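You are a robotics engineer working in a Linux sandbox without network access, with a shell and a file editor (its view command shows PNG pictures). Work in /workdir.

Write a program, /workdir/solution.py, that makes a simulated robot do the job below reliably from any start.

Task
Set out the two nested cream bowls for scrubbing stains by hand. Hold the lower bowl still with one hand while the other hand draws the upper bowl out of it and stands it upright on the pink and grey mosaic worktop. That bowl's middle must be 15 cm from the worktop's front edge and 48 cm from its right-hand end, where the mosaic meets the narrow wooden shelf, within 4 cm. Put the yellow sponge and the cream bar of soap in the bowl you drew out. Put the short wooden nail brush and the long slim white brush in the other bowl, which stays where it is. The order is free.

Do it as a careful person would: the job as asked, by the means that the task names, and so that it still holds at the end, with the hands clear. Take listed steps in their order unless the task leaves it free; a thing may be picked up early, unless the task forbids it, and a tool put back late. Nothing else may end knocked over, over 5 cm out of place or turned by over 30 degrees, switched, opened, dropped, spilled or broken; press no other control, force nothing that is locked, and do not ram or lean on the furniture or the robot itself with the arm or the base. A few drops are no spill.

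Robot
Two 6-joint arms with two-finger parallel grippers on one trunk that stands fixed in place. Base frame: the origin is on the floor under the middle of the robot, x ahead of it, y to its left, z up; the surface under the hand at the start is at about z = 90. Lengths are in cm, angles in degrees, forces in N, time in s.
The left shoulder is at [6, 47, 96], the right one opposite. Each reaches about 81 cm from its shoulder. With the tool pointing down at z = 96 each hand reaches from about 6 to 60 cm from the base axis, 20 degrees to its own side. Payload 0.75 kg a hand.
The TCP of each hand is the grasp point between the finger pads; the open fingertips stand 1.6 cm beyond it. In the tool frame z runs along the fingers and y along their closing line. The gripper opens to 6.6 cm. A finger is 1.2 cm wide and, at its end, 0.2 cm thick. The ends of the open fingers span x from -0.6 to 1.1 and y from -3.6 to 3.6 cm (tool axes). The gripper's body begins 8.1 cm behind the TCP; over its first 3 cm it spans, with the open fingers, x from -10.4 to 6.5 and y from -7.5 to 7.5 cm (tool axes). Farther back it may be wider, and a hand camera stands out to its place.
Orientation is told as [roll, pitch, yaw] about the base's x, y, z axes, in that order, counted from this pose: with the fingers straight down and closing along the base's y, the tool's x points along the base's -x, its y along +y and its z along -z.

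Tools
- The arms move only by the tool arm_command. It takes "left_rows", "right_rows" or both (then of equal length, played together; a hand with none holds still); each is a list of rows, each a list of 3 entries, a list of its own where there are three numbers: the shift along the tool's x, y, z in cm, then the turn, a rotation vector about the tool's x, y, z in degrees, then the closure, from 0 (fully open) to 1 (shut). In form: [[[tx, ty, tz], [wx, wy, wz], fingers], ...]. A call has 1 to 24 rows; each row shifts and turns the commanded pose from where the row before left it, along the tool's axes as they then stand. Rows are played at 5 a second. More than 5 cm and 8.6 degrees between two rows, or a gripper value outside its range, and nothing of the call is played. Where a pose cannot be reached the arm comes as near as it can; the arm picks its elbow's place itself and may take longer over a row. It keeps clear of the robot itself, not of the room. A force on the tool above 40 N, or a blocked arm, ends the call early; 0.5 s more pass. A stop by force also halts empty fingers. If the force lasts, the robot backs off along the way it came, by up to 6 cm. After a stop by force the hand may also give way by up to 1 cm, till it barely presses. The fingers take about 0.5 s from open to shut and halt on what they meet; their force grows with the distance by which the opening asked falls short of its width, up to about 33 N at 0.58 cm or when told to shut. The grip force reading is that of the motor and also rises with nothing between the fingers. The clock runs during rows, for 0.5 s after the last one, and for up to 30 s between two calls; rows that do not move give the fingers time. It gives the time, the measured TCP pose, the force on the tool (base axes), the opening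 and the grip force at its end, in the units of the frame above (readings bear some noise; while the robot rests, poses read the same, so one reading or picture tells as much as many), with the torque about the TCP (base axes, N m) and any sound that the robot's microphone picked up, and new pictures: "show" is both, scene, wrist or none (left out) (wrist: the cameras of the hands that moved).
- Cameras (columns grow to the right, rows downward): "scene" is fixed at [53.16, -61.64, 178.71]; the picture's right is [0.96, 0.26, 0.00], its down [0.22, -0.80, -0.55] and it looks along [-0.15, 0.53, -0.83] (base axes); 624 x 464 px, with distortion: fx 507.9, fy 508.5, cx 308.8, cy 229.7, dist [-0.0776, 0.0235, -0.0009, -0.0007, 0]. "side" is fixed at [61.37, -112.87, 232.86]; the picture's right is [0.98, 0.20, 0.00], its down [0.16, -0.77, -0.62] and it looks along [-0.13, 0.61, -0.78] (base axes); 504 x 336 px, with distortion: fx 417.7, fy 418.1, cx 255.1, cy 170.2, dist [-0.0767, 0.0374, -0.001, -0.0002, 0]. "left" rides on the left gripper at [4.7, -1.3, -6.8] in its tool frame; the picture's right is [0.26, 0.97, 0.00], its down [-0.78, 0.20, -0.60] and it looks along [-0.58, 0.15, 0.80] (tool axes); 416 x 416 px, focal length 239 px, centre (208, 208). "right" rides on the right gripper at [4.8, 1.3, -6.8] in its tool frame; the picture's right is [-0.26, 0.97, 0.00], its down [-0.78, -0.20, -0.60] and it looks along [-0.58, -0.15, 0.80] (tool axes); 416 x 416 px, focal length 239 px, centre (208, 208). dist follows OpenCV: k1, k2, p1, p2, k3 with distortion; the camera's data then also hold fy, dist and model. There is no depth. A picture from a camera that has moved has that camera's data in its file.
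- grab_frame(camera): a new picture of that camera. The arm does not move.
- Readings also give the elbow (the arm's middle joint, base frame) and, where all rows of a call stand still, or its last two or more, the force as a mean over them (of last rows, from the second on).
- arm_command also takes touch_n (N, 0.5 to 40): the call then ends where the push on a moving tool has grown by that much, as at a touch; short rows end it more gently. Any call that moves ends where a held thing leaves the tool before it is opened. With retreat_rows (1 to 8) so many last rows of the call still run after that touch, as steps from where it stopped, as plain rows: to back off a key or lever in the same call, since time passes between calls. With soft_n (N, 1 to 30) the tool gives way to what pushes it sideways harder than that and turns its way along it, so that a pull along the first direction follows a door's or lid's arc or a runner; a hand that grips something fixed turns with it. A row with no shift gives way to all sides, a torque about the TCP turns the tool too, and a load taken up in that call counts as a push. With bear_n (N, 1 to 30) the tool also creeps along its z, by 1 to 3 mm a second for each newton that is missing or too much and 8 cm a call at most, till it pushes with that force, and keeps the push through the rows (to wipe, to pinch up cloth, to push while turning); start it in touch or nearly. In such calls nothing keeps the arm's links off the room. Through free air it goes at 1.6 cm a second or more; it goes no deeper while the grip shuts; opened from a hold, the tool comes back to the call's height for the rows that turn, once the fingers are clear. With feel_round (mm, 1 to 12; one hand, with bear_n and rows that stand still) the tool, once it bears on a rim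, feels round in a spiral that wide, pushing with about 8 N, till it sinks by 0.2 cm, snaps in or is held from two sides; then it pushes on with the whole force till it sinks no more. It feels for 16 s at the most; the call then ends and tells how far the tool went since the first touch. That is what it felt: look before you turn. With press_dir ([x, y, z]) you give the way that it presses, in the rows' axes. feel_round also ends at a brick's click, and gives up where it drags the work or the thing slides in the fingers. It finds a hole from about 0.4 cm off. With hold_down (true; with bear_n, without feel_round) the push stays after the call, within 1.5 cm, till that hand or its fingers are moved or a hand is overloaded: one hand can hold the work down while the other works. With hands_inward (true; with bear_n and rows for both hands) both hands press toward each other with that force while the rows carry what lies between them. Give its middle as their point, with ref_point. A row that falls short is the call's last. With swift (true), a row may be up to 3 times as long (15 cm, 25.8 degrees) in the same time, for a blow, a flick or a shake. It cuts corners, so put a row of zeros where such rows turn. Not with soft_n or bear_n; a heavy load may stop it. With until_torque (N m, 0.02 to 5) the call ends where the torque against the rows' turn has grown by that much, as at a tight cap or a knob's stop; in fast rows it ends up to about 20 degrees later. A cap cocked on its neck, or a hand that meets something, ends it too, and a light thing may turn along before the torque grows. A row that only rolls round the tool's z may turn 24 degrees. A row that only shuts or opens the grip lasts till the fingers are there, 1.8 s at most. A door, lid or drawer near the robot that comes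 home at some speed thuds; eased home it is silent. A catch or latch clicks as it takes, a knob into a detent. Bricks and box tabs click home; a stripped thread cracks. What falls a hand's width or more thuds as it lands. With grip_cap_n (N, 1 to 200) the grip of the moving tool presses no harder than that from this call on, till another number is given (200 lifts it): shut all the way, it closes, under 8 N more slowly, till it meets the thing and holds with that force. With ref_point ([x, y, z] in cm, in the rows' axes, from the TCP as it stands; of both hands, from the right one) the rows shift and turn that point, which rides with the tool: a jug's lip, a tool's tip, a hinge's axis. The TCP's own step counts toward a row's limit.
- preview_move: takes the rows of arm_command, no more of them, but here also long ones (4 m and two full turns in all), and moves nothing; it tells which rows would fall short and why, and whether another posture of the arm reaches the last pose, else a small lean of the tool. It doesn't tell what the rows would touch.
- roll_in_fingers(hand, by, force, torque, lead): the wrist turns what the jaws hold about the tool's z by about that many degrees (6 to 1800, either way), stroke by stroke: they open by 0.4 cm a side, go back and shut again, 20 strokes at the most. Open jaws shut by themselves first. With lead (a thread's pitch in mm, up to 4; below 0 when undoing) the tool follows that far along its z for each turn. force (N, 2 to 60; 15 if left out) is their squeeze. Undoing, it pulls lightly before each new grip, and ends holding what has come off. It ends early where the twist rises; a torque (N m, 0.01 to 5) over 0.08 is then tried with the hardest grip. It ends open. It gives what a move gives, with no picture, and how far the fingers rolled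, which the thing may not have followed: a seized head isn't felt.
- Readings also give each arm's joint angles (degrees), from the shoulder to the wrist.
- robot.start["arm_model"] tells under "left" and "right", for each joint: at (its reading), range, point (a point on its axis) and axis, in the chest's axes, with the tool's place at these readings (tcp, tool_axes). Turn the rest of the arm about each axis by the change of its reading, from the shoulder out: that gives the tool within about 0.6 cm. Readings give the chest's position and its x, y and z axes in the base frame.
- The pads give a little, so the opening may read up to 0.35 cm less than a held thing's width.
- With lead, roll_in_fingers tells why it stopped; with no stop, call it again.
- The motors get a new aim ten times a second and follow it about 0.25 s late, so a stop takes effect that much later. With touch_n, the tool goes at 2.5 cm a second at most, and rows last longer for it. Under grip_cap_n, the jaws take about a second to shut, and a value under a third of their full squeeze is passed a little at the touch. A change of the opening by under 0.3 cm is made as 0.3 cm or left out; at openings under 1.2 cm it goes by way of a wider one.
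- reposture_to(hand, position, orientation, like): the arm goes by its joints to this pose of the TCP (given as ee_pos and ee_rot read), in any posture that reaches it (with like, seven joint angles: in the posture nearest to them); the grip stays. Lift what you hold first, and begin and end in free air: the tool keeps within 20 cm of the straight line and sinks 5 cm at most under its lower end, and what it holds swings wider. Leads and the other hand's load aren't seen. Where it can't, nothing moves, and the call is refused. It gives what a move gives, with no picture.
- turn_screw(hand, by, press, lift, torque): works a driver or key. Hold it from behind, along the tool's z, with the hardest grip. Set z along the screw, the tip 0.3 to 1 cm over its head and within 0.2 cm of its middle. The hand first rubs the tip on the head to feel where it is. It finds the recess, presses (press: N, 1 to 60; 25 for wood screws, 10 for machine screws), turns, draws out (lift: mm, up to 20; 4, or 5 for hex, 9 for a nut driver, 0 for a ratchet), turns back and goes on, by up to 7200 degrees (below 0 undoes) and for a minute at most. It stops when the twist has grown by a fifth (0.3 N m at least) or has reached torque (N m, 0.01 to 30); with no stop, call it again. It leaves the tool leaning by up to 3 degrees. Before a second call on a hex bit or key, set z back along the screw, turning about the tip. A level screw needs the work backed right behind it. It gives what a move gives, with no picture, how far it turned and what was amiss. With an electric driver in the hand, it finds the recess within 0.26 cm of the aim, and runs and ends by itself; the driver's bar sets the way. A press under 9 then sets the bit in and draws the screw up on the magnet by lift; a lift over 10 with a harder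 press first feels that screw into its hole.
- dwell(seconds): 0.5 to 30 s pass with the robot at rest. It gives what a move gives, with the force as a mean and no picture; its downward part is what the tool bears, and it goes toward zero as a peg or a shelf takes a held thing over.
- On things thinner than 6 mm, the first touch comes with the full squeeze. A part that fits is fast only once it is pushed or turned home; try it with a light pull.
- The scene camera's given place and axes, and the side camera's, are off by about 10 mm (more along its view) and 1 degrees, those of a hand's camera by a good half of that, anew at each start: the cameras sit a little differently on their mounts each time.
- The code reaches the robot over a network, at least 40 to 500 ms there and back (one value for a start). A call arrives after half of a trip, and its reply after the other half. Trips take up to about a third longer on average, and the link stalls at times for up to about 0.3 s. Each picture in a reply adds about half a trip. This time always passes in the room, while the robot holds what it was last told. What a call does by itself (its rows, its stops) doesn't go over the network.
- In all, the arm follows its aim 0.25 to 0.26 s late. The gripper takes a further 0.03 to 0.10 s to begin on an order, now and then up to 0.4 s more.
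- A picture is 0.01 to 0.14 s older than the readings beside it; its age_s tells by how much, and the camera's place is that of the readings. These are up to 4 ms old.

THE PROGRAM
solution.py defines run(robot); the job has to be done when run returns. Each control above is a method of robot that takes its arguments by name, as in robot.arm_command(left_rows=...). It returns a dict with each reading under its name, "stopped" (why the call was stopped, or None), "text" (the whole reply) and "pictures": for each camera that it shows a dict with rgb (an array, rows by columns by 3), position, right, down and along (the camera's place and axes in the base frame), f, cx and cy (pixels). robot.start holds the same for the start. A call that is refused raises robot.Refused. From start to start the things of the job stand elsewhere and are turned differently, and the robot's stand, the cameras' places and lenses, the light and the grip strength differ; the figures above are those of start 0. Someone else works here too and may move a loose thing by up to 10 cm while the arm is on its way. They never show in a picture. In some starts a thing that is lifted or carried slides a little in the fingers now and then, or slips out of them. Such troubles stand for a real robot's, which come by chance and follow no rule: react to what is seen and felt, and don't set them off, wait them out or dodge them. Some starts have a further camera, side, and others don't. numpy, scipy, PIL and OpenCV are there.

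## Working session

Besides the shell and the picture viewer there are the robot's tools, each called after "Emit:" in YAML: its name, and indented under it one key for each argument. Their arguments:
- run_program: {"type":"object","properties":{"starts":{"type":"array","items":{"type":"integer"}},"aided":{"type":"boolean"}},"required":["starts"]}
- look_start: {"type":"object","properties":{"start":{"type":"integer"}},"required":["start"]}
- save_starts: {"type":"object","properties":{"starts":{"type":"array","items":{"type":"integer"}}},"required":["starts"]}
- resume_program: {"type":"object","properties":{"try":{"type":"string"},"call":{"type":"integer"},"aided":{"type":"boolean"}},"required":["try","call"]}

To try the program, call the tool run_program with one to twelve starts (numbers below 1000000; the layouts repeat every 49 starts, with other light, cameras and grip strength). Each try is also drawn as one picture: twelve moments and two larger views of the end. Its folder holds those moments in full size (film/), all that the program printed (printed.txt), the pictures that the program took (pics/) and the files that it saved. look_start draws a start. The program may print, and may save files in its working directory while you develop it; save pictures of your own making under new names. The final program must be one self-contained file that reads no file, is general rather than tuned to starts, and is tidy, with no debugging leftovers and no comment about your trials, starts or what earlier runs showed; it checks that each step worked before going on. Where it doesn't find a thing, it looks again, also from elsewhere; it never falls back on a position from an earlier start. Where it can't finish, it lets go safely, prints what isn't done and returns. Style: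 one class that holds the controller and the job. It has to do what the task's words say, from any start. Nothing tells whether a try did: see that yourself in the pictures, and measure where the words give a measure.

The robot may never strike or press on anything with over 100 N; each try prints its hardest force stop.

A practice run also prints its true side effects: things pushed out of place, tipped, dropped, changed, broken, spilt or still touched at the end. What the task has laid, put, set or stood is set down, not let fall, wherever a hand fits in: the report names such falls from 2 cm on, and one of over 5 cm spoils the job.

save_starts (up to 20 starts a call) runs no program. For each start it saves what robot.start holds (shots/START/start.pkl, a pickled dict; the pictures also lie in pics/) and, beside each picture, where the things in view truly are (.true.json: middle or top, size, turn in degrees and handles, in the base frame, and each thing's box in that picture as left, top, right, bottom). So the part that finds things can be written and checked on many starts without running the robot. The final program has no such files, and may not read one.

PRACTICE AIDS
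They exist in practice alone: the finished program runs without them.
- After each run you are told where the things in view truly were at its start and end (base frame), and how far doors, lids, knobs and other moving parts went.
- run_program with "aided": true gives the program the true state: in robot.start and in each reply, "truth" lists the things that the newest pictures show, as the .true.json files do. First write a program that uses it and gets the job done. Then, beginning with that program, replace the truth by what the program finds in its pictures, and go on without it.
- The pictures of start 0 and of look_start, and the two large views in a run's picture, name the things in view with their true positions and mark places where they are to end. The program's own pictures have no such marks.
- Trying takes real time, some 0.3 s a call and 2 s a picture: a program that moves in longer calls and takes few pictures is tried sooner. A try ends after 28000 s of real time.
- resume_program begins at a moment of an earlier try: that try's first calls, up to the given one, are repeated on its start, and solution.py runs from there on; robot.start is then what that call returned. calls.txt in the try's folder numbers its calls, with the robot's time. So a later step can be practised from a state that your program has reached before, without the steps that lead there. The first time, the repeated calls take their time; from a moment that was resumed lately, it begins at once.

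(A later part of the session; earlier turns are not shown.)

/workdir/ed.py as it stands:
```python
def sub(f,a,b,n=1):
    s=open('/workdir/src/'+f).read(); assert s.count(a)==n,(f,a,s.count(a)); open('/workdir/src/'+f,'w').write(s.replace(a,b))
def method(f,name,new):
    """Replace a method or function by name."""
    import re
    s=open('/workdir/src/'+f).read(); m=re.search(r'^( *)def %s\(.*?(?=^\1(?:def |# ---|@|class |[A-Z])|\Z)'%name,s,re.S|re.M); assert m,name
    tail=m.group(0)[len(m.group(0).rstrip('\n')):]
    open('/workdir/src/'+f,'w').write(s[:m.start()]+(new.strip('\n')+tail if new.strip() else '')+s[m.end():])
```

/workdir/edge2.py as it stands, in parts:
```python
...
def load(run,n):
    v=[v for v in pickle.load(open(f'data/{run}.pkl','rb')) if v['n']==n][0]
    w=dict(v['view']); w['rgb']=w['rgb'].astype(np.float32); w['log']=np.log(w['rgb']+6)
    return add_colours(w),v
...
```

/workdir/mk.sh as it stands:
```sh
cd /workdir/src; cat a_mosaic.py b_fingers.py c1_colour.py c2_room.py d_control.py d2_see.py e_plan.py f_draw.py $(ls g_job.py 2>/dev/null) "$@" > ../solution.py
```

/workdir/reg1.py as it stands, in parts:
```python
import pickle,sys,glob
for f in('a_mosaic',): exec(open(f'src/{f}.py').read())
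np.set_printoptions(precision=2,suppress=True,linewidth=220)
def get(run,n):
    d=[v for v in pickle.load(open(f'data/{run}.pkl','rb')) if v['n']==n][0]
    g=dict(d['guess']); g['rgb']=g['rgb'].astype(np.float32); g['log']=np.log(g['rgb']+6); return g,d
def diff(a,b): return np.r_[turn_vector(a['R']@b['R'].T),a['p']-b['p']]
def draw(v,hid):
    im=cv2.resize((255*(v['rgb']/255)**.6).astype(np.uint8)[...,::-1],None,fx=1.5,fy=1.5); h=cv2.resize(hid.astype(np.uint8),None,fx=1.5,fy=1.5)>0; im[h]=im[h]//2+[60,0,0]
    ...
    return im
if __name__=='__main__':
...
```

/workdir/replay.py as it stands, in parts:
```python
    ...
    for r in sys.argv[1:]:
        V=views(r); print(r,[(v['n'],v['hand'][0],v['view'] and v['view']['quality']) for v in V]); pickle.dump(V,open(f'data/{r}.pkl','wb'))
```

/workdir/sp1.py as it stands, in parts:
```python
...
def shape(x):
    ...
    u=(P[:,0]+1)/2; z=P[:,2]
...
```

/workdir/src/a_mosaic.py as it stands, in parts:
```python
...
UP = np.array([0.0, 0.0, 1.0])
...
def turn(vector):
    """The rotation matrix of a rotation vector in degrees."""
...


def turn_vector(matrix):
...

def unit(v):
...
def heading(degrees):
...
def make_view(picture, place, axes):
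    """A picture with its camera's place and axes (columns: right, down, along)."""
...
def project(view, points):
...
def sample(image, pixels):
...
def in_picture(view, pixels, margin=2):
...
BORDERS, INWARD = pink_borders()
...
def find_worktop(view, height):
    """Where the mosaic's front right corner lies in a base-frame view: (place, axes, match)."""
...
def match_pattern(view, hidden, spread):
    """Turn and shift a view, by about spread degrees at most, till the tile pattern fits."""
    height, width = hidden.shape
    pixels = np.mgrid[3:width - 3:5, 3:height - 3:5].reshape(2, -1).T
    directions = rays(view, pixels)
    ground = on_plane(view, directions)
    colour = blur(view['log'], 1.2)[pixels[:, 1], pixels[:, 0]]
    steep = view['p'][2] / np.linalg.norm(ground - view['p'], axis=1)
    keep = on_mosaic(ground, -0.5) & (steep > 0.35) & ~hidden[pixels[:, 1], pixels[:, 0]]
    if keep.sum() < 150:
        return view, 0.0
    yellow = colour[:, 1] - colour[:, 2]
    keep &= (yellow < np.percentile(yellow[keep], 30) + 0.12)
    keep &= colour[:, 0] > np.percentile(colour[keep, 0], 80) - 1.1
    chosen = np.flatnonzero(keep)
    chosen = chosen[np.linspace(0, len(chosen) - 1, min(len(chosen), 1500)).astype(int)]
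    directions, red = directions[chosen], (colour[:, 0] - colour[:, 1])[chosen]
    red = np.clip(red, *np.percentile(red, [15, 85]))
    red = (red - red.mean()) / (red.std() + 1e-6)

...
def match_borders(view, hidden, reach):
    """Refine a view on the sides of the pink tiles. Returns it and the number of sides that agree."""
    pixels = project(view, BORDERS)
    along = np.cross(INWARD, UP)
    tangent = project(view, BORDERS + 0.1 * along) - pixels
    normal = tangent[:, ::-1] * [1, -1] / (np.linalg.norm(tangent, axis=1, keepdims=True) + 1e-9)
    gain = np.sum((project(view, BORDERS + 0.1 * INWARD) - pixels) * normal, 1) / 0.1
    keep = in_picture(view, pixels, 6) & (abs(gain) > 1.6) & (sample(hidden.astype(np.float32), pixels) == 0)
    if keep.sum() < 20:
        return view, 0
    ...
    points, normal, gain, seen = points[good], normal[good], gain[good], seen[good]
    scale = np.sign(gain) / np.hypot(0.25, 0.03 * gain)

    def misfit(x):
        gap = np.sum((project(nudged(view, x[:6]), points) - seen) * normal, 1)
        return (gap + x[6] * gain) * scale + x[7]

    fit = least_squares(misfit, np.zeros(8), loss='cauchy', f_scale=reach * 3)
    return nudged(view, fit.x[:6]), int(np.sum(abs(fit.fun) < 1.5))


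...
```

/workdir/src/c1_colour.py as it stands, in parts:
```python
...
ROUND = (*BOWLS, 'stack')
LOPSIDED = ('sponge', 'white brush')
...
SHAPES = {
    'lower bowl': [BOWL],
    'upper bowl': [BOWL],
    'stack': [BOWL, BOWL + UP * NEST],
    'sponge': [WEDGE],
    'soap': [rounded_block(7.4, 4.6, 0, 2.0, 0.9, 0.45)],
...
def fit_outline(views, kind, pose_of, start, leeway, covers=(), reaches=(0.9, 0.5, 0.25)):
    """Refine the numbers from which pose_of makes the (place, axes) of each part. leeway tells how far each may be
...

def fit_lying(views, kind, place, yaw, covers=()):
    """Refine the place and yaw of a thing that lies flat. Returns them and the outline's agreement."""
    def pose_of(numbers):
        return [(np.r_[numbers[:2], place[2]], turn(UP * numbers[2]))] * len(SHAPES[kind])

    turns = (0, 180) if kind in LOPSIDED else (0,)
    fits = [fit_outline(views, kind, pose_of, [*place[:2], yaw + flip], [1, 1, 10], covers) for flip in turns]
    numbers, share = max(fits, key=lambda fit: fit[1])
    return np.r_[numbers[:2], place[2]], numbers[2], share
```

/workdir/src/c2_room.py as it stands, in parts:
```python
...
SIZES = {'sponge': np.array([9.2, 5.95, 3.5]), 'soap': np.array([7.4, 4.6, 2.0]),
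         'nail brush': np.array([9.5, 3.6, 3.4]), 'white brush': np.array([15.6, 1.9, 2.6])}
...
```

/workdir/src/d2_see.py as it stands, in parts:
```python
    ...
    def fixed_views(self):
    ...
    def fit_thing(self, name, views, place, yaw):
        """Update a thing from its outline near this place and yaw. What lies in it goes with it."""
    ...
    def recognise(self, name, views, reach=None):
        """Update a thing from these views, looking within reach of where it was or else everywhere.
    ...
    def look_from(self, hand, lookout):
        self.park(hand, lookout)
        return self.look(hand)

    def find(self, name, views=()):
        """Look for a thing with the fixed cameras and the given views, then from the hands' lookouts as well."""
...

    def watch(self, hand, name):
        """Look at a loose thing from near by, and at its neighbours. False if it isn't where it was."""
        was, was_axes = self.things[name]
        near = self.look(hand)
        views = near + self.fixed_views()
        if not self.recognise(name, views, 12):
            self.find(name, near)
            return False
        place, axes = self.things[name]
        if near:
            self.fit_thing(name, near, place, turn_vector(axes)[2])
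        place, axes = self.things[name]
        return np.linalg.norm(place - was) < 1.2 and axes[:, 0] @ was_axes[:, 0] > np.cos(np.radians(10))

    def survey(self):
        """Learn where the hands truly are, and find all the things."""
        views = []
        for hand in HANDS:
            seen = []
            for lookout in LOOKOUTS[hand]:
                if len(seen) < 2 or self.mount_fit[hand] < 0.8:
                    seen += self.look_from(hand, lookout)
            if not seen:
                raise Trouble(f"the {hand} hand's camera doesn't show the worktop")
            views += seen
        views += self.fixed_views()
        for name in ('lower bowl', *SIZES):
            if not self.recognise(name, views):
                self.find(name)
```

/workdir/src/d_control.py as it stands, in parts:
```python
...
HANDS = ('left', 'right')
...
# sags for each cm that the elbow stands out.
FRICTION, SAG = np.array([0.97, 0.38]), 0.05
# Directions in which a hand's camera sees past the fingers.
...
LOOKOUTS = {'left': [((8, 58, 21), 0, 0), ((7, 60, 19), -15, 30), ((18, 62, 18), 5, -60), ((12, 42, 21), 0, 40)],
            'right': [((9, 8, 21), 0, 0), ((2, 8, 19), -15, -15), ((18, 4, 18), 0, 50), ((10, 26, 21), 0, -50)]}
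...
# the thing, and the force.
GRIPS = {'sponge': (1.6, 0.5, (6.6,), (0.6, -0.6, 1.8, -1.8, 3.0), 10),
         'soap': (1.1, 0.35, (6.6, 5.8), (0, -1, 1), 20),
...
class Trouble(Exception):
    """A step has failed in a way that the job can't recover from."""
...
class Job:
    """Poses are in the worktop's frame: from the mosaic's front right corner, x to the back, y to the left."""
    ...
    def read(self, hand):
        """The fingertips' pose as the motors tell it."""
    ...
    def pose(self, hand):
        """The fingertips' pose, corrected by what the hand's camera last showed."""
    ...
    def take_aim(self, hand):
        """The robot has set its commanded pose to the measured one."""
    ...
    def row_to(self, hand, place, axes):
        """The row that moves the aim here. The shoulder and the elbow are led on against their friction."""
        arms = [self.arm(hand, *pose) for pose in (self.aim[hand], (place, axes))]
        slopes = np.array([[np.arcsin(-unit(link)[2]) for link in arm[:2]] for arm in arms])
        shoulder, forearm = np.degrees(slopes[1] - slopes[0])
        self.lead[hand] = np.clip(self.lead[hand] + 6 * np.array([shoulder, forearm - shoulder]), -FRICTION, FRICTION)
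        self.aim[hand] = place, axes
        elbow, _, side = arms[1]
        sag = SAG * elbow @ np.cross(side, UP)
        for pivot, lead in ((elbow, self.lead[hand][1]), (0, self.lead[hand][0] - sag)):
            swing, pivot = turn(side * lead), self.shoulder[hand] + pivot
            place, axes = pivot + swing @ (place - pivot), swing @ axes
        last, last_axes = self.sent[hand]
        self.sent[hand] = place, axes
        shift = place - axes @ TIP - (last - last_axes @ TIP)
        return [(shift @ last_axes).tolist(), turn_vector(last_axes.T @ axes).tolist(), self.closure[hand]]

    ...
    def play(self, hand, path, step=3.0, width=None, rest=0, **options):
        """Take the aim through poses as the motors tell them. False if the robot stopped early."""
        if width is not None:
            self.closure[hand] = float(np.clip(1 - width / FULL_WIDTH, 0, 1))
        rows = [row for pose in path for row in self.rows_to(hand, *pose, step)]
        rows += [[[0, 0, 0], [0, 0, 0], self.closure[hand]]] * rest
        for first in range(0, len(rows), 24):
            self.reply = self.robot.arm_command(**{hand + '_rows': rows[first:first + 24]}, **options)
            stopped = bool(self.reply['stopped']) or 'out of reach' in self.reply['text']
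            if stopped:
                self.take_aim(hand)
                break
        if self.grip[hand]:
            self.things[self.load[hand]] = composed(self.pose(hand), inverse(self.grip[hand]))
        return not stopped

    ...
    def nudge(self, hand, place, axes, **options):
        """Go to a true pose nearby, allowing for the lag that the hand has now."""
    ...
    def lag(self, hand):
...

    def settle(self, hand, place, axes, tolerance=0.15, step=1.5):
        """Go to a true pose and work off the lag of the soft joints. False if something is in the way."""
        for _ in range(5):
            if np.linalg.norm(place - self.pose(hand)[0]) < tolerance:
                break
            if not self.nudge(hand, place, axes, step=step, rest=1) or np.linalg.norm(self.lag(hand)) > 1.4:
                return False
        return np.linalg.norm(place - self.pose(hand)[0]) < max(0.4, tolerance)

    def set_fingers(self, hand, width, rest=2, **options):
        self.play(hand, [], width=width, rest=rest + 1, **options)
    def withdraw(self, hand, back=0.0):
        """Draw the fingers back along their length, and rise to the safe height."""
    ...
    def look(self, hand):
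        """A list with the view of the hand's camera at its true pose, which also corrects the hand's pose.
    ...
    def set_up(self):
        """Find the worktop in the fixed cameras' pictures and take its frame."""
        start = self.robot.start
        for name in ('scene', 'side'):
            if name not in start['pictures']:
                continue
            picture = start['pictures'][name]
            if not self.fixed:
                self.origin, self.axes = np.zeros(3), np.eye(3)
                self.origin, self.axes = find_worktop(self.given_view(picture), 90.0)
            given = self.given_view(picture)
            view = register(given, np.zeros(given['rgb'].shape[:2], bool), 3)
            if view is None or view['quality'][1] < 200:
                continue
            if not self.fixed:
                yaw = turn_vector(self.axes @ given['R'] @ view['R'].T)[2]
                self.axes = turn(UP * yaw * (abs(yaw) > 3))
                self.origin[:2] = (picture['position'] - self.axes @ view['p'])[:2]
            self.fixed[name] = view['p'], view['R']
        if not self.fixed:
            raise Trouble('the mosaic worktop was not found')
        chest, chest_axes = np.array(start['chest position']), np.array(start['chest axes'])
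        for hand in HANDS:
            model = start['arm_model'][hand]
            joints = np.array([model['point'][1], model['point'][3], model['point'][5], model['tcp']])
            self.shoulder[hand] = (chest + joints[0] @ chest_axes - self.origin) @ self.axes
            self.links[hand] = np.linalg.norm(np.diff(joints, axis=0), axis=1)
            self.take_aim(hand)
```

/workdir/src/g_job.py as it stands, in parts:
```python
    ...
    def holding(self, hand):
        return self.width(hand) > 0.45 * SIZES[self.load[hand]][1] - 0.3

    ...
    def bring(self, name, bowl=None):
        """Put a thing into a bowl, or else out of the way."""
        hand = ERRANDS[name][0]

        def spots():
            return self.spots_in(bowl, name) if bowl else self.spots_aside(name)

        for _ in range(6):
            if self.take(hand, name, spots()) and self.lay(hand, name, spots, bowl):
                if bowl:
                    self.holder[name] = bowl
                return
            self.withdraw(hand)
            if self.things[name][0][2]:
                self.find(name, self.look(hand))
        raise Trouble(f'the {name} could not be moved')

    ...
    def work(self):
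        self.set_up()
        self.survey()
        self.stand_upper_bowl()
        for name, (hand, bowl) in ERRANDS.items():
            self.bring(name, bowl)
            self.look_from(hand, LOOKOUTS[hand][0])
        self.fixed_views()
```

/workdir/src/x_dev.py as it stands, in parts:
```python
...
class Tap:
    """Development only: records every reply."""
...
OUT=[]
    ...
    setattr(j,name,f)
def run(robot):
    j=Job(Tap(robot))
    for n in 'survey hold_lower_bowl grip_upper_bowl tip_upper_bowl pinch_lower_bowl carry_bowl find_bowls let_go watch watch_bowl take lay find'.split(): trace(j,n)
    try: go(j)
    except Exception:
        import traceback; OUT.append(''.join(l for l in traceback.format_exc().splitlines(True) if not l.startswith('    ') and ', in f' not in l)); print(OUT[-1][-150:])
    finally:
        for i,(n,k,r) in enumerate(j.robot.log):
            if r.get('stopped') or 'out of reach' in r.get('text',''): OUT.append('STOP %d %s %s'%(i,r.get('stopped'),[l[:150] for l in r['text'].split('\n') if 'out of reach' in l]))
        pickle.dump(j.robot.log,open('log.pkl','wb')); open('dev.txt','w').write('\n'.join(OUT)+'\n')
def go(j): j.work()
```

```bash
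cd /workdir && cat > t3.py <<'EOF'
from ed import *
method('a_mosaic.py','register','''
def register(view, hidden, spread):
    """The view with its camera's true pose over the worktop and the number of tile sides that agree with it."""
    matched, score = match_pattern(view, hidden, spread)
    fits = []
    for fit in [view, matched][:1 + (score > 0.5)]:
        for reach in (0.9, 0.6, 0.3):
            fit, agreeing = match_borders(fit, hidden, reach)
        fits.append((fit, agreeing))
    return max(fits, key=lambda fit: fit[1])
''')
EOF
cat > reg2.py <<'EOF'
import pickle,sys,glob
exec(open('src/a_mosaic.py').read())
from reg1 import diff
np.set_printoptions(precision=2,suppress=True,linewidth=220)
def inview(view,hidden):
    pixels = project(view, BORDERS); along = np.cross(INWARD, UP)
    tangent = project(view, BORDERS + 0.1 * along) - pixels
    normal = tangent[:, ::-1] * [1, -1] / (np.linalg.norm(tangent, axis=1, keepdims=True) + 1e-9)
    gain = np.sum((project(view, BORDERS + 0.1 * INWARD) - pixels) * normal, 1) / 0.1
    return (in_picture(view, pixels, 6) & (abs(gain) > 1.6) & (sample(hidden.astype(np.float32), pixels) == 0)).sum()
for run in sys.argv[1:]:
  for d in pickle.load(open(f'data/{run}.pkl','rb')):
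    if d['hand']=='fixed': continue
    g=dict(d['guess']); g['rgb']=g['rgb'].astype(np.float32); g['log']=np.log(g['rgb']+6); h=g['hidden']
    v,s=match_pattern(g,h,d['spread']); R=[]
    for w,rs in ((v,(.6,.3)),(v,(.9,.6,.3)),(g,(.9,.6,.3))):
        for reach in rs: w,a=match_borders(w,h,reach)
        R.append((w,a))
    b=max(R,key=lambda r:r[1])[0]
    print(run,d['n'],d['hand'],'s%.2f'%s,*['%d/%d %.1f %.2f |'%(a,inview(w,h),np.linalg.norm(diff(w,b)[:3]),np.linalg.norm(diff(w,b)[3:])) for w,a in R],'guess',diff(g,b).round(1))
EOF
ls data; python reg2.py 015_start0 015_start4
```

```text
008_start0.pkl
010_start0.pkl
011_start0.pkl
012_start0.pkl
012_start4.pkl
013_start0.pkl
013_start1.pkl
013_start14.pkl
013_start4.pkl
014_start0.pkl
014_start4.pkl
015_start0.pkl
015_start4.pkl
fr_014_start0.pk
fr_014_start4.pk
fr_015_start0.pk
fr_015_start4.pk
shots.pkl
015_start0 2 left s0.83 1086/1398 0.0 0.00 | 1091/1398 0.0 0.00 | 185/1386 4.3 1.52 | guess [0.7 1.6 3.5 0.4 0.2 0.3]
015_start0 4 left s0.90 755/831 0.0 0.00 | 755/831 0.0 0.00 | 755/831 0.0 0.00 | guess [-0.3  0.  -0.3  0.1 -0.1  0.1]
015_start0 6 right s0.92 1106/1285 0.0 0.00 | 1107/1285 0.0 0.00 | 530/1285 0.1 0.03 | guess [-0.2 -1.2  0.9  0.3  0.4 -0. ]
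015_start0 8 right s0.92 779/911 0.0 0.00 | 779/911 0.0 0.00 | 779/911 0.0 0.00 | guess [ 0.1 -0.1  0.   0.  -0.1 -0.1]
015_start0 13 right s0.89 409/444 0.0 0.00 | 407/444 0.0 0.00 | 407/444 0.0 0.00 | guess [-0.5  0.3 -0.5 -0.1 -0.1 -0. ]
015_start0 16 right s0.89 252/257 0.0 0.00 | 253/257 0.0 0.00 | 253/257 0.0 0.00 | guess [ 0.3  0.1  0.   0.1  0.  -0. ]
015_start0 31 right s0.88 220/227 0.0 0.00 | 220/227 0.0 0.00 | 220/227 0.0 0.00 | guess [-0.1 -0.   0.  -0.   0.  -0. ]
015_start0 43 left s0.73 309/360 0.0 0.00 | 309/360 0.0 0.00 | 309/360 0.0 0.00 | guess [-0.2  0.1  0.1  0.1  0.2 -0.1]
015_start0 51 right s0.87 217/228 0.0 0.00 | 218/228 0.0 0.00 | 217/228 0.0 0.00 | guess [-0. -0. -0.  0. -0.  0.]
015_start0 64 left s0.83 81/84 0.0 0.00 | 81/84 0.0 0.00 | 81/84 0.0 0.00 | guess [ 0.1 -0.  -0.  -0.1 -0.2  0. ]
015_start0 74 left s0.88 1007/1187 0.0 0.00 | 1005/1187 0.0 0.00 | 1006/1187 0.0 0.00 | guess [ 0.1 -0.2  0.1 -0.   0.1 -0. ]
015_start0 76 right s0.94 1054/1158 0.0 0.00 | 1054/1158 0.0 0.00 | 1054/1158 0.0 0.00 | guess [0.2 0.2 0.6 0.1 0.2 0.2]
015_start0 80 left s0.89 611/840 0.0 0.00 | 610/840 0.0 0.00 | 611/840 0.0 0.00 | guess [ 0.1  0.2  0.1 -0.  -0.2  0.2]
015_start0 85 left s0.85 415/502 0.0 0.00 | 415/502 0.0 0.00 | 414/502 0.0 0.00 | guess [ 0.1  0.   0.2  0.   0.  -0.1]
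015_start0 94 left s0.77 291/336 0.0 0.00 | 291/336 0.0 0.00 | 292/336 0.0 0.00 | guess [-0.3  0.2 -0.3  0.1  0.3  0.1]
015_start0 107 left s0.88 1027/1203 0.0 0.00 | 1023/1203 0.0 0.00 | 1023/1202 0.0 0.00 | guess [ 0.2 -0.3  0.  -0.1 -0.1 -0.1]
015_start0 109 left s0.69 282/283 0.0 0.00 | 282/283 0.0 0.00 | 282/283 0.0 0.00 | guess [-0.2 -0.3 -0.7 -0.1 -0.1  0.1]
015_start0 114 left s0.66 116/118 0.0 0.00 | 116/118 0.0 0.00 | 116/118 0.0 0.00 | guess [-0.2  0.1  0.1  0.1 -0.   0. ]
015_start0 126 left s0.56 62/63 0.0 0.01 | 63/63 0.0 0.00 | 63/63 0.0 0.00 | guess [ 0.3 -0.1  0.3  0.1  0.   0.1]
015_start0 139 left s0.86 1069/1240 0.0 0.00 | 1068/1240 0.0 0.00 | 1068/1240 0.0 0.00 | guess [ 0.  -0.1  0.5 -0.1  0.  -0.2]
015_start0 141 right s0.94 451/452 0.0 0.00 | 452/452 0.0 0.00 | 452/452 0.0 0.00 | guess [-0.1 -0.   0.3 -0.  -0.2  0.1]
015_start0 146 right s0.91 229/232 0.0 0.00 | 229/232 0.0 0.00 | 229/232 0.0 0.00 | guess [-0.1 -0.  -0.   0.  -0.  -0. ]
015_start0 154 right s0.87 64/64 0.0 0.00 | 64/64 0.0 0.00 | 64/64 0.0 0.00 | guess [ 0.1  0.1 -0.2 -0.1  0.1 -0.1]
015_start0 167 right s0.94 1082/1191 0.0 0.00 | 1082/1191 0.0 0.00 | 1082/1191 0.0 0.00 | guess [-0.2 -0.1  0.2  0.1 -0.  -0. ]
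015_start0 169 right s0.91 213/218 0.0 0.00 | 214/218 0.0 0.00 | 214/218 0.0 0.00 | guess [ 0.3  0.3 -0.  -0.1 -0.1  0.1]
015_start0 174 right s0.88 104/109 0.0 0.00 | 104/109 0.0 0.00 | 104/109 0.0 0.00 | guess [-0.1  0.  -0.1  0.1 -0.   0. ]
015_start0 180 left s0.86 1063/1239 0.0 0.00 | 1059/1239 0.0 0.00 | 1059/1239 0.0 0.00 | guess [ 0.  0. -0. -0. -0.  0.]
015_start0 183 right s0.93 1087/1199 0.0 0.00 | 1087/1199 0.0 0.00 | 1087/1199 0.0 0.00 | guess [-0.1 -0.4 -0.4  0.   0.2 -0.1]
015_start0 187 right s0.91 210/216 0.0 0.00 | 210/216 0.0 0.00 | 210/216 0.0 0.00 | guess [ 0.3  0.4  0.4 -0.1 -0.2  0.1]
015_start0 192 right s0.88 103/108 0.0 0.00 | 103/108 0.0 0.00 | 103/108 0.0 0.00 | guess [-0. -0.  0.  0.  0. -0.]
015_start0 198 left s0.86 1055/1237 0.0 0.00 | 1056/1237 0.0 0.00 | 1057/1237 0.0 0.00 | guess [ 0.   0.  -0.1  0.   0.  -0. ]
015_start0 201 right s0.94 1093/1198 0.0 0.00 | 1092/1198 0.0 0.00 | 1092/1198 0.0 0.00 | guess [-0.3 -0.3 -0.3  0.   0.2 -0.1]
015_start0 205 right s0.91 209/215 0.0 0.00 | 209/215 0.0 0.00 | 209/215 0.0 0.00 | guess [ 0.4  0.3  0.2 -0.1 -0.1  0.1]
015_start0 210 right s0.89 106/111 0.0 0.00 | 106/111 0.0 0.00 | 106/111 0.0 0.00 | guess [-0.   0.   0.1  0.  -0.  -0. ]
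015_start0 216 left s0.86 1062/1244 0.0 0.00 | 1064/1244 0.0 0.00 | 1064/1244 0.0 0.00 | guess [ 0.  -0.   0.1 -0.   0.   0. ]
015_start0 219 right s0.93 1076/1198 0.0 0.00 | 1075/1198 0.0 0.00 | 1075/1198 0.0 0.00 | guess [-0.3 -0.3 -0.3  0.   0.2 -0.1]
015_start0 223 right s0.91 208/216 0.0 0.00 | 208/216 0.0 0.00 | 208/216 0.0 0.00 | guess [ 0.4  0.2  0.2 -0.1 -0.1  0.1]
015_start0 229 right s0.91 204/211 0.0 0.00 | 204/211 0.0 0.00 | 204/211 0.0 0.00 | guess [-0.1  0.1 -0.1  0.   0.1 -0.1]
015_start0 235 left s0.87 1060/1242 0.0 0.00 | 1063/1242 0.0 0.00 | 1063/1242 0.0 0.00 | guess [ 0.  -0.  -0.1  0.   0.   0. ]
015_start0 237 right s0.93 1084/1191 0.0 0.00 | 1083/1191 0.0 0.00 | 1083/1191 0.0 0.00 | guess [-0.4 -0.3 -0.1  0.   0.1  0. ]
015_start0 241 right s0.91 209/217 0.0 0.00 | 209/217 0.0 0.00 | 209/217 0.0 0.00 | guess [ 0.5  0.3  0.2 -0.1 -0.2  0.1]
015_start0 246 right s0.88 102/107 0.0 0.00 | 102/107 0.0 0.00 | 102/107 0.0 0.00 | guess [-0.1 -0.   0.   0.1  0.   0. ]
015_start0 252 left s0.86 1049/1244 0.0 0.00 | 1048/1244 0.0 0.00 | 1048/1244 0.0 0.00 | guess [-0.   0.1  0.   0.   0.   0. ]
015_start0 255 right s0.94 1095/1196 0.0 0.00 | 1095/1196 0.0 0.00 | 1094/1196 0.0 0.00 | guess [-0.4 -0.2 -0.4 -0.   0.2 -0.1]
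015_start4 2 left s0.89 1161/1293 0.0 0.00 | 1163/1293 0.0 0.00 | 737/1336 0.1 4.21 | guess [-1.7  1.3 -0.  -1.1 -1.1  0.1]
015_start4 4 left s0.90 783/860 0.0 0.00 | 783/860 0.0 0.00 | 783/860 0.0 0.00 | guess [-0.2 -0.1  0.   0.1 -0.1  0. ]
015_start4 6 right s0.91 1036/1172 0.0 0.00 | 1037/1172 0.0 0.00 | 207/1211 2.8 3.22 | guess [-3.2  1.2  2.4 -0.6 -1.3  0.3]
015_start4 8 right s0.93 743/813 0.0 0.00 | 743/813 0.0 0.00 | 743/813 0.0 0.00 | guess [ 0.1 -0.2  0.1  0.2 -0.1  0.1]
015_start4 13 right s0.90 392/461 0.0 0.00 | 392/461 0.0 0.00 | 66/446 3.3 1.01 | guess [ 0.4 -0.1  2.4 -0.5  0.3 -0.9]
015_start4 15 right s0.90 261/299 0.0 0.00 | 262/299 0.0 0.00 | 262/299 0.0 0.00 | guess [ 0.6  0.1  0.2 -0.   0.   0.1]
015_start4 24 right s0.90 213/237 0.0 0.00 | 213/237 0.0 0.00 | 213/237 0.0 0.00 | guess [ 0.  -0.1  0.1  0.  -0.  -0. ]
015_start4 37 left s0.70 125/130 0.0 0.00 | 125/130 0.0 0.00 | 125/130 0.0 0.00 | guess [-0.  -0.2  0.7  0.   0.5 -0.4]
015_start4 54 left s0.87 1079/1163 0.0 0.00 | 1079/1163 0.0 0.00 | 1080/1163 0.0 0.00 | guess [-0.4  0.3 -1.1 -0.1 -0.3  0.4]
015_start4 56 right s0.93 1080/1223 0.0 0.00 | 1081/1223 0.0 0.00 | 107/1093 6.2 1.23 | guess [-1.3 -2.3 -3.8  0.1 -0.1  0.4]
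015_start4 61 right s0.90 333/369 0.0 0.00 | 333/369 0.0 0.00 | 62/379 4.7 1.71 | guess [ 0.2 -0.3  2.5 -0.3  0.1 -0.6]
015_start4 63 right s0.89 228/240 0.0 0.00 | 227/240 0.0 0.01 | 227/240 0.0 0.01 | guess [ 0.7  0.1  0.2 -0.   0.   0.1]
015_start4 73 right s0.88 184/197 0.0 0.00 | 185/197 0.0 0.00 | 185/197 0.0 0.00 | guess [ 0.1  0.1 -0.  -0.  -0.  -0.1]
015_start4 87 left s0.56 73/74 0.0 0.00 | 73/74 0.0 0.00 | 73/74 0.0 0.00 | guess [-0.2 -0.1  0.8  0.   0.4 -0.3]
015_start4 98 left s0.88 1089/1167 0.0 0.00 | 1089/1167 0.0 0.00 | 1089/1167 0.0 0.00 | guess [-0.3  0.3 -1.  -0.  -0.3  0.3]
015_start4 100 right s0.93 1084/1225 0.0 0.00 | 1084/1225 0.0 0.00 | 98/1112 3.2 1.59 | guess [-0.4 -2.2 -3.6  0.2 -0.1  0.3]
015_start4 105 right s0.89 335/361 0.0 0.00 | 337/361 0.0 0.00 | 57/359 3.5 0.94 | guess [-0.1 -0.4  2.5 -0.4  0.2 -0.5]
015_start4 108 right s0.86 217/227 0.0 0.00 | 216/227 0.0 0.01 | 216/227 0.0 0.01 | guess [ 0.7  0.3  0.2 -0.   0.  -0. ]
015_start4 119 right s0.86 177/188 0.0 0.00 | 178/188 0.0 0.00 | 178/188 0.0 0.00 | guess [ 0.1 -0.   0.1  0.  -0.   0. ]
015_start4 137 left s0.58 76/79 0.0 0.00 | 76/79 0.0 0.00 | 76/79 0.0 0.00 | guess [-0.3 -0.2  0.9  0.   0.4 -0.3]
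015_start4 148 right s0.83 169/178 0.0 0.00 | 169/178 0.0 0.00 | 169/178 0.0 0.00 | guess [ 0.   0.1  0.  -0.   0.   0. ]
015_start4 157 left s0.84 90/97 0.0 0.00 | 90/97 0.0 0.00 | 90/97 0.0 0.00 | guess [-0.1 -0.2  0.9  0.   0.   0.3]
015_start4 168 left s0.90 962/1040 0.0 0.00 | 961/1040 0.0 0.00 | 239/1063 1.9 1.02 | guess [-0.5  0.9 -2.  -0.1 -0.1 -0.1]
015_start4 170 right s0.93 1089/1234 0.0 0.00 | 1088/1234 0.0 0.00 | 72/1106 3.9 1.40 | guess [-0.7 -2.4 -3.8  0.2 -0.1  0.3]
015_start4 174 left s0.83 678/764 0.0 0.00 | 679/764 0.0 0.00 | 679/764 0.0 0.00 | guess [-0.2  0.3  1.2  0.2 -0.1  0.2]
015_start4 179 left s0.83 507/617 0.0 0.00 | 507/617 0.0 0.00 | 506/617 0.0 0.00 | guess [ 0.  -0.1  0.3 -0.   0.1 -0. ]
015_start4 191 left s0.63 366/392 0.0 0.00 | 367/392 0.0 0.00 | 367/392 0.0 0.00 | guess [ 0.1  0.4 -0.8 -0.1  0.1 -0.2]
015_start4 204 left s0.90 1021/1098 0.0 0.00 | 1021/1098 0.0 0.00 | 1021/1098 0.0 0.00 | guess [ 0.  -0.3 -0.5 -0.  -0.1  0.1]
015_start4 206 left s0.83 444/565 0.0 0.00 | 439/564 0.0 0.00 | 146/591 4.3 1.76 | guess [-0.  -0.   0.9  0.4  0.6  0.7]
015_start4 211 left s0.65 50/208 2.9 0.77 | 79/215 1.4 0.32 | 139/225 0.0 0.00 | guess [ 0.3 -0.3  0.4  0.  -0.1  0.1]
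015_start4 222 left s0.82 453/633 0.0 0.00 | 454/633 0.0 0.00 | 439/633 0.1 0.04 | guess [ 2.3 -0.1  0.8 -0.4 -0.1  0.5]
015_start4 226 left s0.70 464/635 0.0 0.01 | 466/635 0.0 0.00 | 466/635 0.0 0.00 | guess [ 0.3  0.1  0.1 -0.1  0.1  0.1]
015_start4 233 left s0.68 490/653 0.0 0.00 | 491/652 0.0 0.00 | 491/652 0.0 0.00 | guess [ 0.1 -0.1 -0.1  0.1 -0.1 -0. ]
015_start4 240 left s0.68 471/645 0.0 0.00 | 470/645 0.0 0.00 | 470/645 0.0 0.00 | guess [-0.1 -0.   0.   0.   0.   0. ]
015_start4 247 left s0.68 480/644 0.0 0.00 | 477/644 0.0 0.00 | 478/644 0.0 0.00 | guess [ 0.1  0.   0.  -0.   0.   0. ]
```

```bash
cd /workdir && cat > t3.py <<'EOF'
from ed import *
method('a_mosaic.py','register','''
def register(view, hidden, spread):
    """The view with its camera's true pose over the worktop, or None if the mosaic isn't recognised."""
    matched, score = match_pattern(view, hidden, spread)
    fits = []
    for fit in [matched] * bool(score > 0.45) + [view] * (spread < 5):
        for reach in (0.9, 0.6, 0.3):
            fit, agreeing, visible = match_borders(fit, hidden, reach)
        if agreeing > max(40, 0.4 * visible):
            fits.append({**fit, 'agreeing': agreeing})
    return max(fits, key=lambda fit: fit['agreeing'], default=None)
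''')
sub('a_mosaic.py','''Returns it and the number of sides that agree."""''','''Returns it, and how many sides agree and are in view."""''')
sub('a_mosaic.py','''        return view, 0\n''','''        return view, 0, 0\n''',2)
sub('a_mosaic.py','''int(np.sum(abs(fit.fun) < 1.5))''','''np.sum(abs(fit.fun) < 1.5), keep.sum()''')
sub('d_control.py',"view['quality'][1] < 200","view['agreeing'] < 200")
sub('d_control.py',"np.array([0.97, 0.38])","np.array([0.97, 0.2])")
method('d_control.py','settle','''
    def settle(self, hand, place, axes, tolerance=0.15, step=1.5):
        """Go to a true pose and work off the lag of the soft joints. False if something is in the way."""
        for attempt in range(9):
            if np.linalg.norm(place - self.pose(hand)[0]) < tolerance + 0.04 * max(0, attempt - 1):
                return True
            if not self.nudge(hand, place, axes, step=step, rest=1) or np.linalg.norm(self.lag(hand)) > 1.9:
                return False
        return np.linalg.norm(place - self.pose(hand)[0]) < 0.6
''')
EOF
python t3.py; sed -i "s/v\['view'\]\['quality'\]/v['view'].get('agreeing')/" replay.py; sed -i "s/w\['quality'\]/w.get('agreeing')/" edge2.py
cat > reg3.py <<'EOF'
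import pickle,sys,glob
for f in('a_mosaic',): exec(open(f'src/{f}.py').read())
for s in range(0,40,3):
    st=pickle.load(open(f'shots/{s}/start.pkl','rb')); o=None; out=[]
    for name in ('scene','side'):
        if name not in st['pictures']: continue
        p=st['pictures'][name]; ax=np.column_stack([p['right'],p['down'],p['along']])
        if o is None: o,A=find_worktop(make_view(p,np.array(p['position']),ax),90.)
        g=make_view(p,(np.array(p['position'])-o)@A,A.T@ax); h=np.zeros(g['rgb'].shape[:2],bool)
        m,sc=match_pattern(g,h,3)
        for fit in (m,g):
            for reach in (.9,.6,.3): fit,a,v=match_borders(fit,h,reach)
            out.append('%d/%d'%(a,v))
        out.append('%.2f |'%sc)
    print(s,*out)
EOF
python reg3.py; grep -n "out of reach" -r runs/015_start4/dev.txt | head -3 | cut -c1-400
```

```text
0 1620/1952 1620/1952 0.86 | 1050/1723 225/1618 0.80 |
3 1755/1952 1755/1952 0.92 | 1360/1952 1361/1952 0.91 |
6 1659/1951 1659/1951 0.88 | 1548/1949 864/1924 0.89 |
9 1632/1952 1631/1952 0.91 | 0/0 15/357 0.86 |
12 1704/1952 1704/1952 0.91 | 1440/1952 1440/1952 0.90 |
15 1560/1952 1560/1952 0.86 | 1596/1952 414/1952 0.91 |
18 1600/1952 1599/1952 0.89 | 1216/1682 685/1720 0.90 |
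21 1608/1952 1609/1952 0.93 | 902/1404 368/1364 0.84 |
24 1576/1952 1576/1952 0.91 | 1452/1952 638/1952 0.90 |
27 1828/1952 1828/1952 0.93 | 934/1952 332/1952 0.63 |
30 1709/1952 1709/1952 0.91 | 1396/1952 200/1952 0.86 |
33 1598/1952 1598/1952 0.89 | 1571/1952 1570/1952 0.92 |
36 1791/1952 1791/1952 0.93 | 859/1414 335/1410 0.88 |
39 1702/1952 1702/1952 0.92 | 1250/1759 254/1773 0.88 |
119:STOP 219 None ['left hand out of reach, approached as far as the arm can: row 3 (row 3: the arm is stretched; short by 0.9 cm and 0.0 degrees)']
120:STOP 220 None ['left hand out of reach, approached as far as the arm can: row 2 (row 2: the arm is stretched; short by 0.3 cm and 0.0 degrees)']
```

```bash
cd /workdir && cat > t3.py <<'EOF'
from ed import *
sub('d_control.py','''        """The row that moves the aim here. The shoulder and the elbow are led on against their friction."""
''','''        """The row that moves the aim here. The shoulder and the elbow are led on against their friction."""
        wrist = self.wrist(hand, place, axes)
        place = place - unit(wrist) * max(0, np.linalg.norm(wrist) + 0.8 - self.links[hand][:2].sum())
''')
sub('d_control.py','''            stopped = bool(self.reply['stopped']) or 'out of reach' in self.reply['text']
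            if stopped:
                self.take_aim(hand)
                break
''','''            stopped = bool(self.reply['stopped']) or 'out of reach' in self.reply['text']
            if stopped:
                self.take_aim(hand)
                if not self.reply['stopped']:
                    self.row_to(hand, *self.aim[hand])
                break
''')
method('c1_colour.py','fit_lying','''
def fit_lying(views, kind, place, yaw, covers=()):
    """Refine the place and yaw of a thing that lies flat. Returns them and the outline's agreement."""
    def pose_of(numbers):
        return [(np.r_[numbers[:2], place[2]], turn(UP * numbers[2]))] * len(SHAPES[kind])

    fits = []
    for slide in (0,) if kind in ROUND else (0, -1.5, 1.5, -3, 3):
        for flip in (0, 180) if kind in LOPSIDED else (0,):
            start = [*(place + slide * heading(yaw))[:2], yaw + flip]
            fits.append(fit_outline(views, kind, pose_of, start, [1, 1, 10], covers))
        numbers, share = max(fits, key=lambda fit: fit[1])
        if share > 0.85:
            break
    return np.r_[numbers[:2], place[2]], numbers[2], share
''')
method('d2_see.py','watch','''
    def watch(self, hand, name):
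        """Look at a loose thing from near by. False if it isn't where it was; it is then found anew."""
        was, was_axes = self.things[name]
        views = self.look(hand) or self.fixed_views()
        if not self.fit_thing(name, views, was, turn_vector(was_axes)[2]):
            self.withdraw(hand)
            self.find(name)
            return False
        place, axes = self.things[name]
        return np.linalg.norm(place - was) < 1.2 and axes[:, 0] @ was_axes[:, 0] > np.cos(np.radians(10))
''')
method('d2_see.py','find','''
    def find(self, name):
        """Look for a thing from one lookout after the other."""
        views = []
        for lookouts in zip(*LOOKOUTS.values()):
            for hand, lookout in zip(HANDS, lookouts):
                if not self.load[hand]:
                    views += self.look_from(hand, lookout)
            if self.recognise(name, views + self.fixed_views()):
                return
        raise Trouble(f'the {name} was not found')
''')
sub('d_control.py',"(0.6, -0.6, 1.8, -1.8, 3.0), 10)","(0.6, -0.6, 1.8, -1.8, 3.0), 6)")
sub('g_job.py',"0.45 * SIZES[self.load[hand]][1] - 0.3","0.3 * SIZES[self.load[hand]][1]")
sub('g_job.py',"self.find(name, self.look(hand))","self.find(name)")
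sub('g_job.py',"""            self.look_from(hand, LOOKOUTS[hand][0])
        self.fixed_views()""","""            self.look(hand)
            self.look_from(hand, LOOKOUTS[hand][0])
            self.fixed_views()""")
sub('x_dev.py',"""        for i,(n,k,r) in enumerate(j.robot.log):
            if r.get('stopped') or 'out of reach' in r.get('text',''): OUT.append('STOP %d %s %s'%(i,r.get('stopped'),[l[:150] for l in r['text'].split('\\n') if 'out of reach' in l]))
""","""        S=['STOP %d %s %s'%(i,r.get('stopped'),[l[-70:] for l in r['text'].split('\\n') if 'out of reach' in l]) for i,(n,k,r) in enumerate(j.robot.log) if r.get('stopped') or 'out of reach' in r.get('text','')]
        OUT.extend(S[:4]+['%d stops'%len(S)])
""")
sub('x_dev.py',"""def run(robot):
    j=Job(Tap(robot))""","""_fl=fit_lying
def fit_lying(views,kind,*a,**k):
    r=_fl(views,kind,*a,**k)
    if OUT: OUT.append('      fit %s n%d %.2f'%(kind[:5],len(views),r[2]))
    return r
def run(robot):
    j=Job(Tap(robot))""")
EOF
python t3.py; sh mk.sh x_dev.py; python -c "import solution"
```

```text
(no output)
```

Emit:
run_program:
  starts: [0,4]
  aided: true

```text
start 0: the program ran to its end; ended at 284 s after 183 calls; force stops 0; side effects: none; picture: runs/017_start0/film.png
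truly, at the start (base frame, cm): cereal bowl middle [37.7, -6.0, 93.4], turned -90.0 degrees; cereal bowl middle [37.7, -6.0, 95.9], turned -108.0 degrees; mosaic worktop top [49.0, -1.0, 90.0], turned -90.0 degrees; nail brush middle [38.6, -30.1, 91.7], turned 24.0 degrees; stain brush middle [47.8, -24.6, 91.3], turned 177.0 degrees; sponge middle [51.0, 11.5, 91.4]; soap bar middle [34.7, 30.9, 91.0], turned 67.0 degrees; tap spout middle [70.5, 54.1, 114.8], turned to 0.0 degrees (shut 0.0, open 40.0)
truly, at the end (base frame, cm): cereal bowl middle [37.2, -5.2, 93.4], turned -91.0 degrees; cereal bowl middle [36.0, 13.9, 93.4], turned -109.0 degrees; mosaic worktop top [49.0, -1.0, 90.0], turned -90.0 degrees; nail brush middle [37.1, -5.8, 93.6], turned 163.0 degrees; stain brush middle [41.1, -2.9, 95.7], turned -87.0 degrees; sponge middle [36.3, 14.4, 95.2]; soap bar middle [36.1, 13.9, 92.8], turned 30.0 degrees; soap box lid middle [65.5, -46.2, 90.4], turned -90.0 degrees
truly, parts that move: tap spout turns from 0 (shut) to 40 (open) degrees: 0 at the start, 0 to 0 on the way, 0 at the end

start 4: the program ran to its end; ended at 261 s after 179 calls; force stops 0; side effects: none; picture: runs/017_start4/film.png
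truly, at the start (base frame, cm): cereal bowl middle [42.4, -11.0, 93.4], turned -90.0 degrees; cereal bowl middle [42.4, -11.0, 95.9], turned -108.0 degrees; mosaic worktop top [54.0, -6.0, 90.0], turned -90.0 degrees; nail brush middle [58.6, -17.5, 91.7], turned -134.0 degrees; stain brush middle [49.3, -35.0, 91.3], turned -109.0 degrees; sponge middle [56.0, 6.5, 91.4]; soap bar middle [47.1, 24.2, 91.0], turned 59.0 degrees
truly, at the end (base frame, cm): cereal bowl middle [42.6, -10.2, 93.4], turned -87.0 degrees; cereal bowl middle [41.6, 8.6, 93.4], turned -110.0 degrees; mosaic worktop top [54.0, -6.0, 90.0], turned -90.0 degrees; nail brush middle [42.9, -10.7, 93.6], turned -136.0 degrees; sponge middle [41.1, 8.5, 95.2]; soap bar middle [41.6, 8.6, 92.8], turned 30.0 degrees; soap box lid middle [70.5, -51.2, 90.4], turned -90.0 degrees
truly, parts that move: tap spout turns from 0 (shut) to 40 (open) degrees: 0 at the start, 0 to 0 on the way, 0 at the end
```

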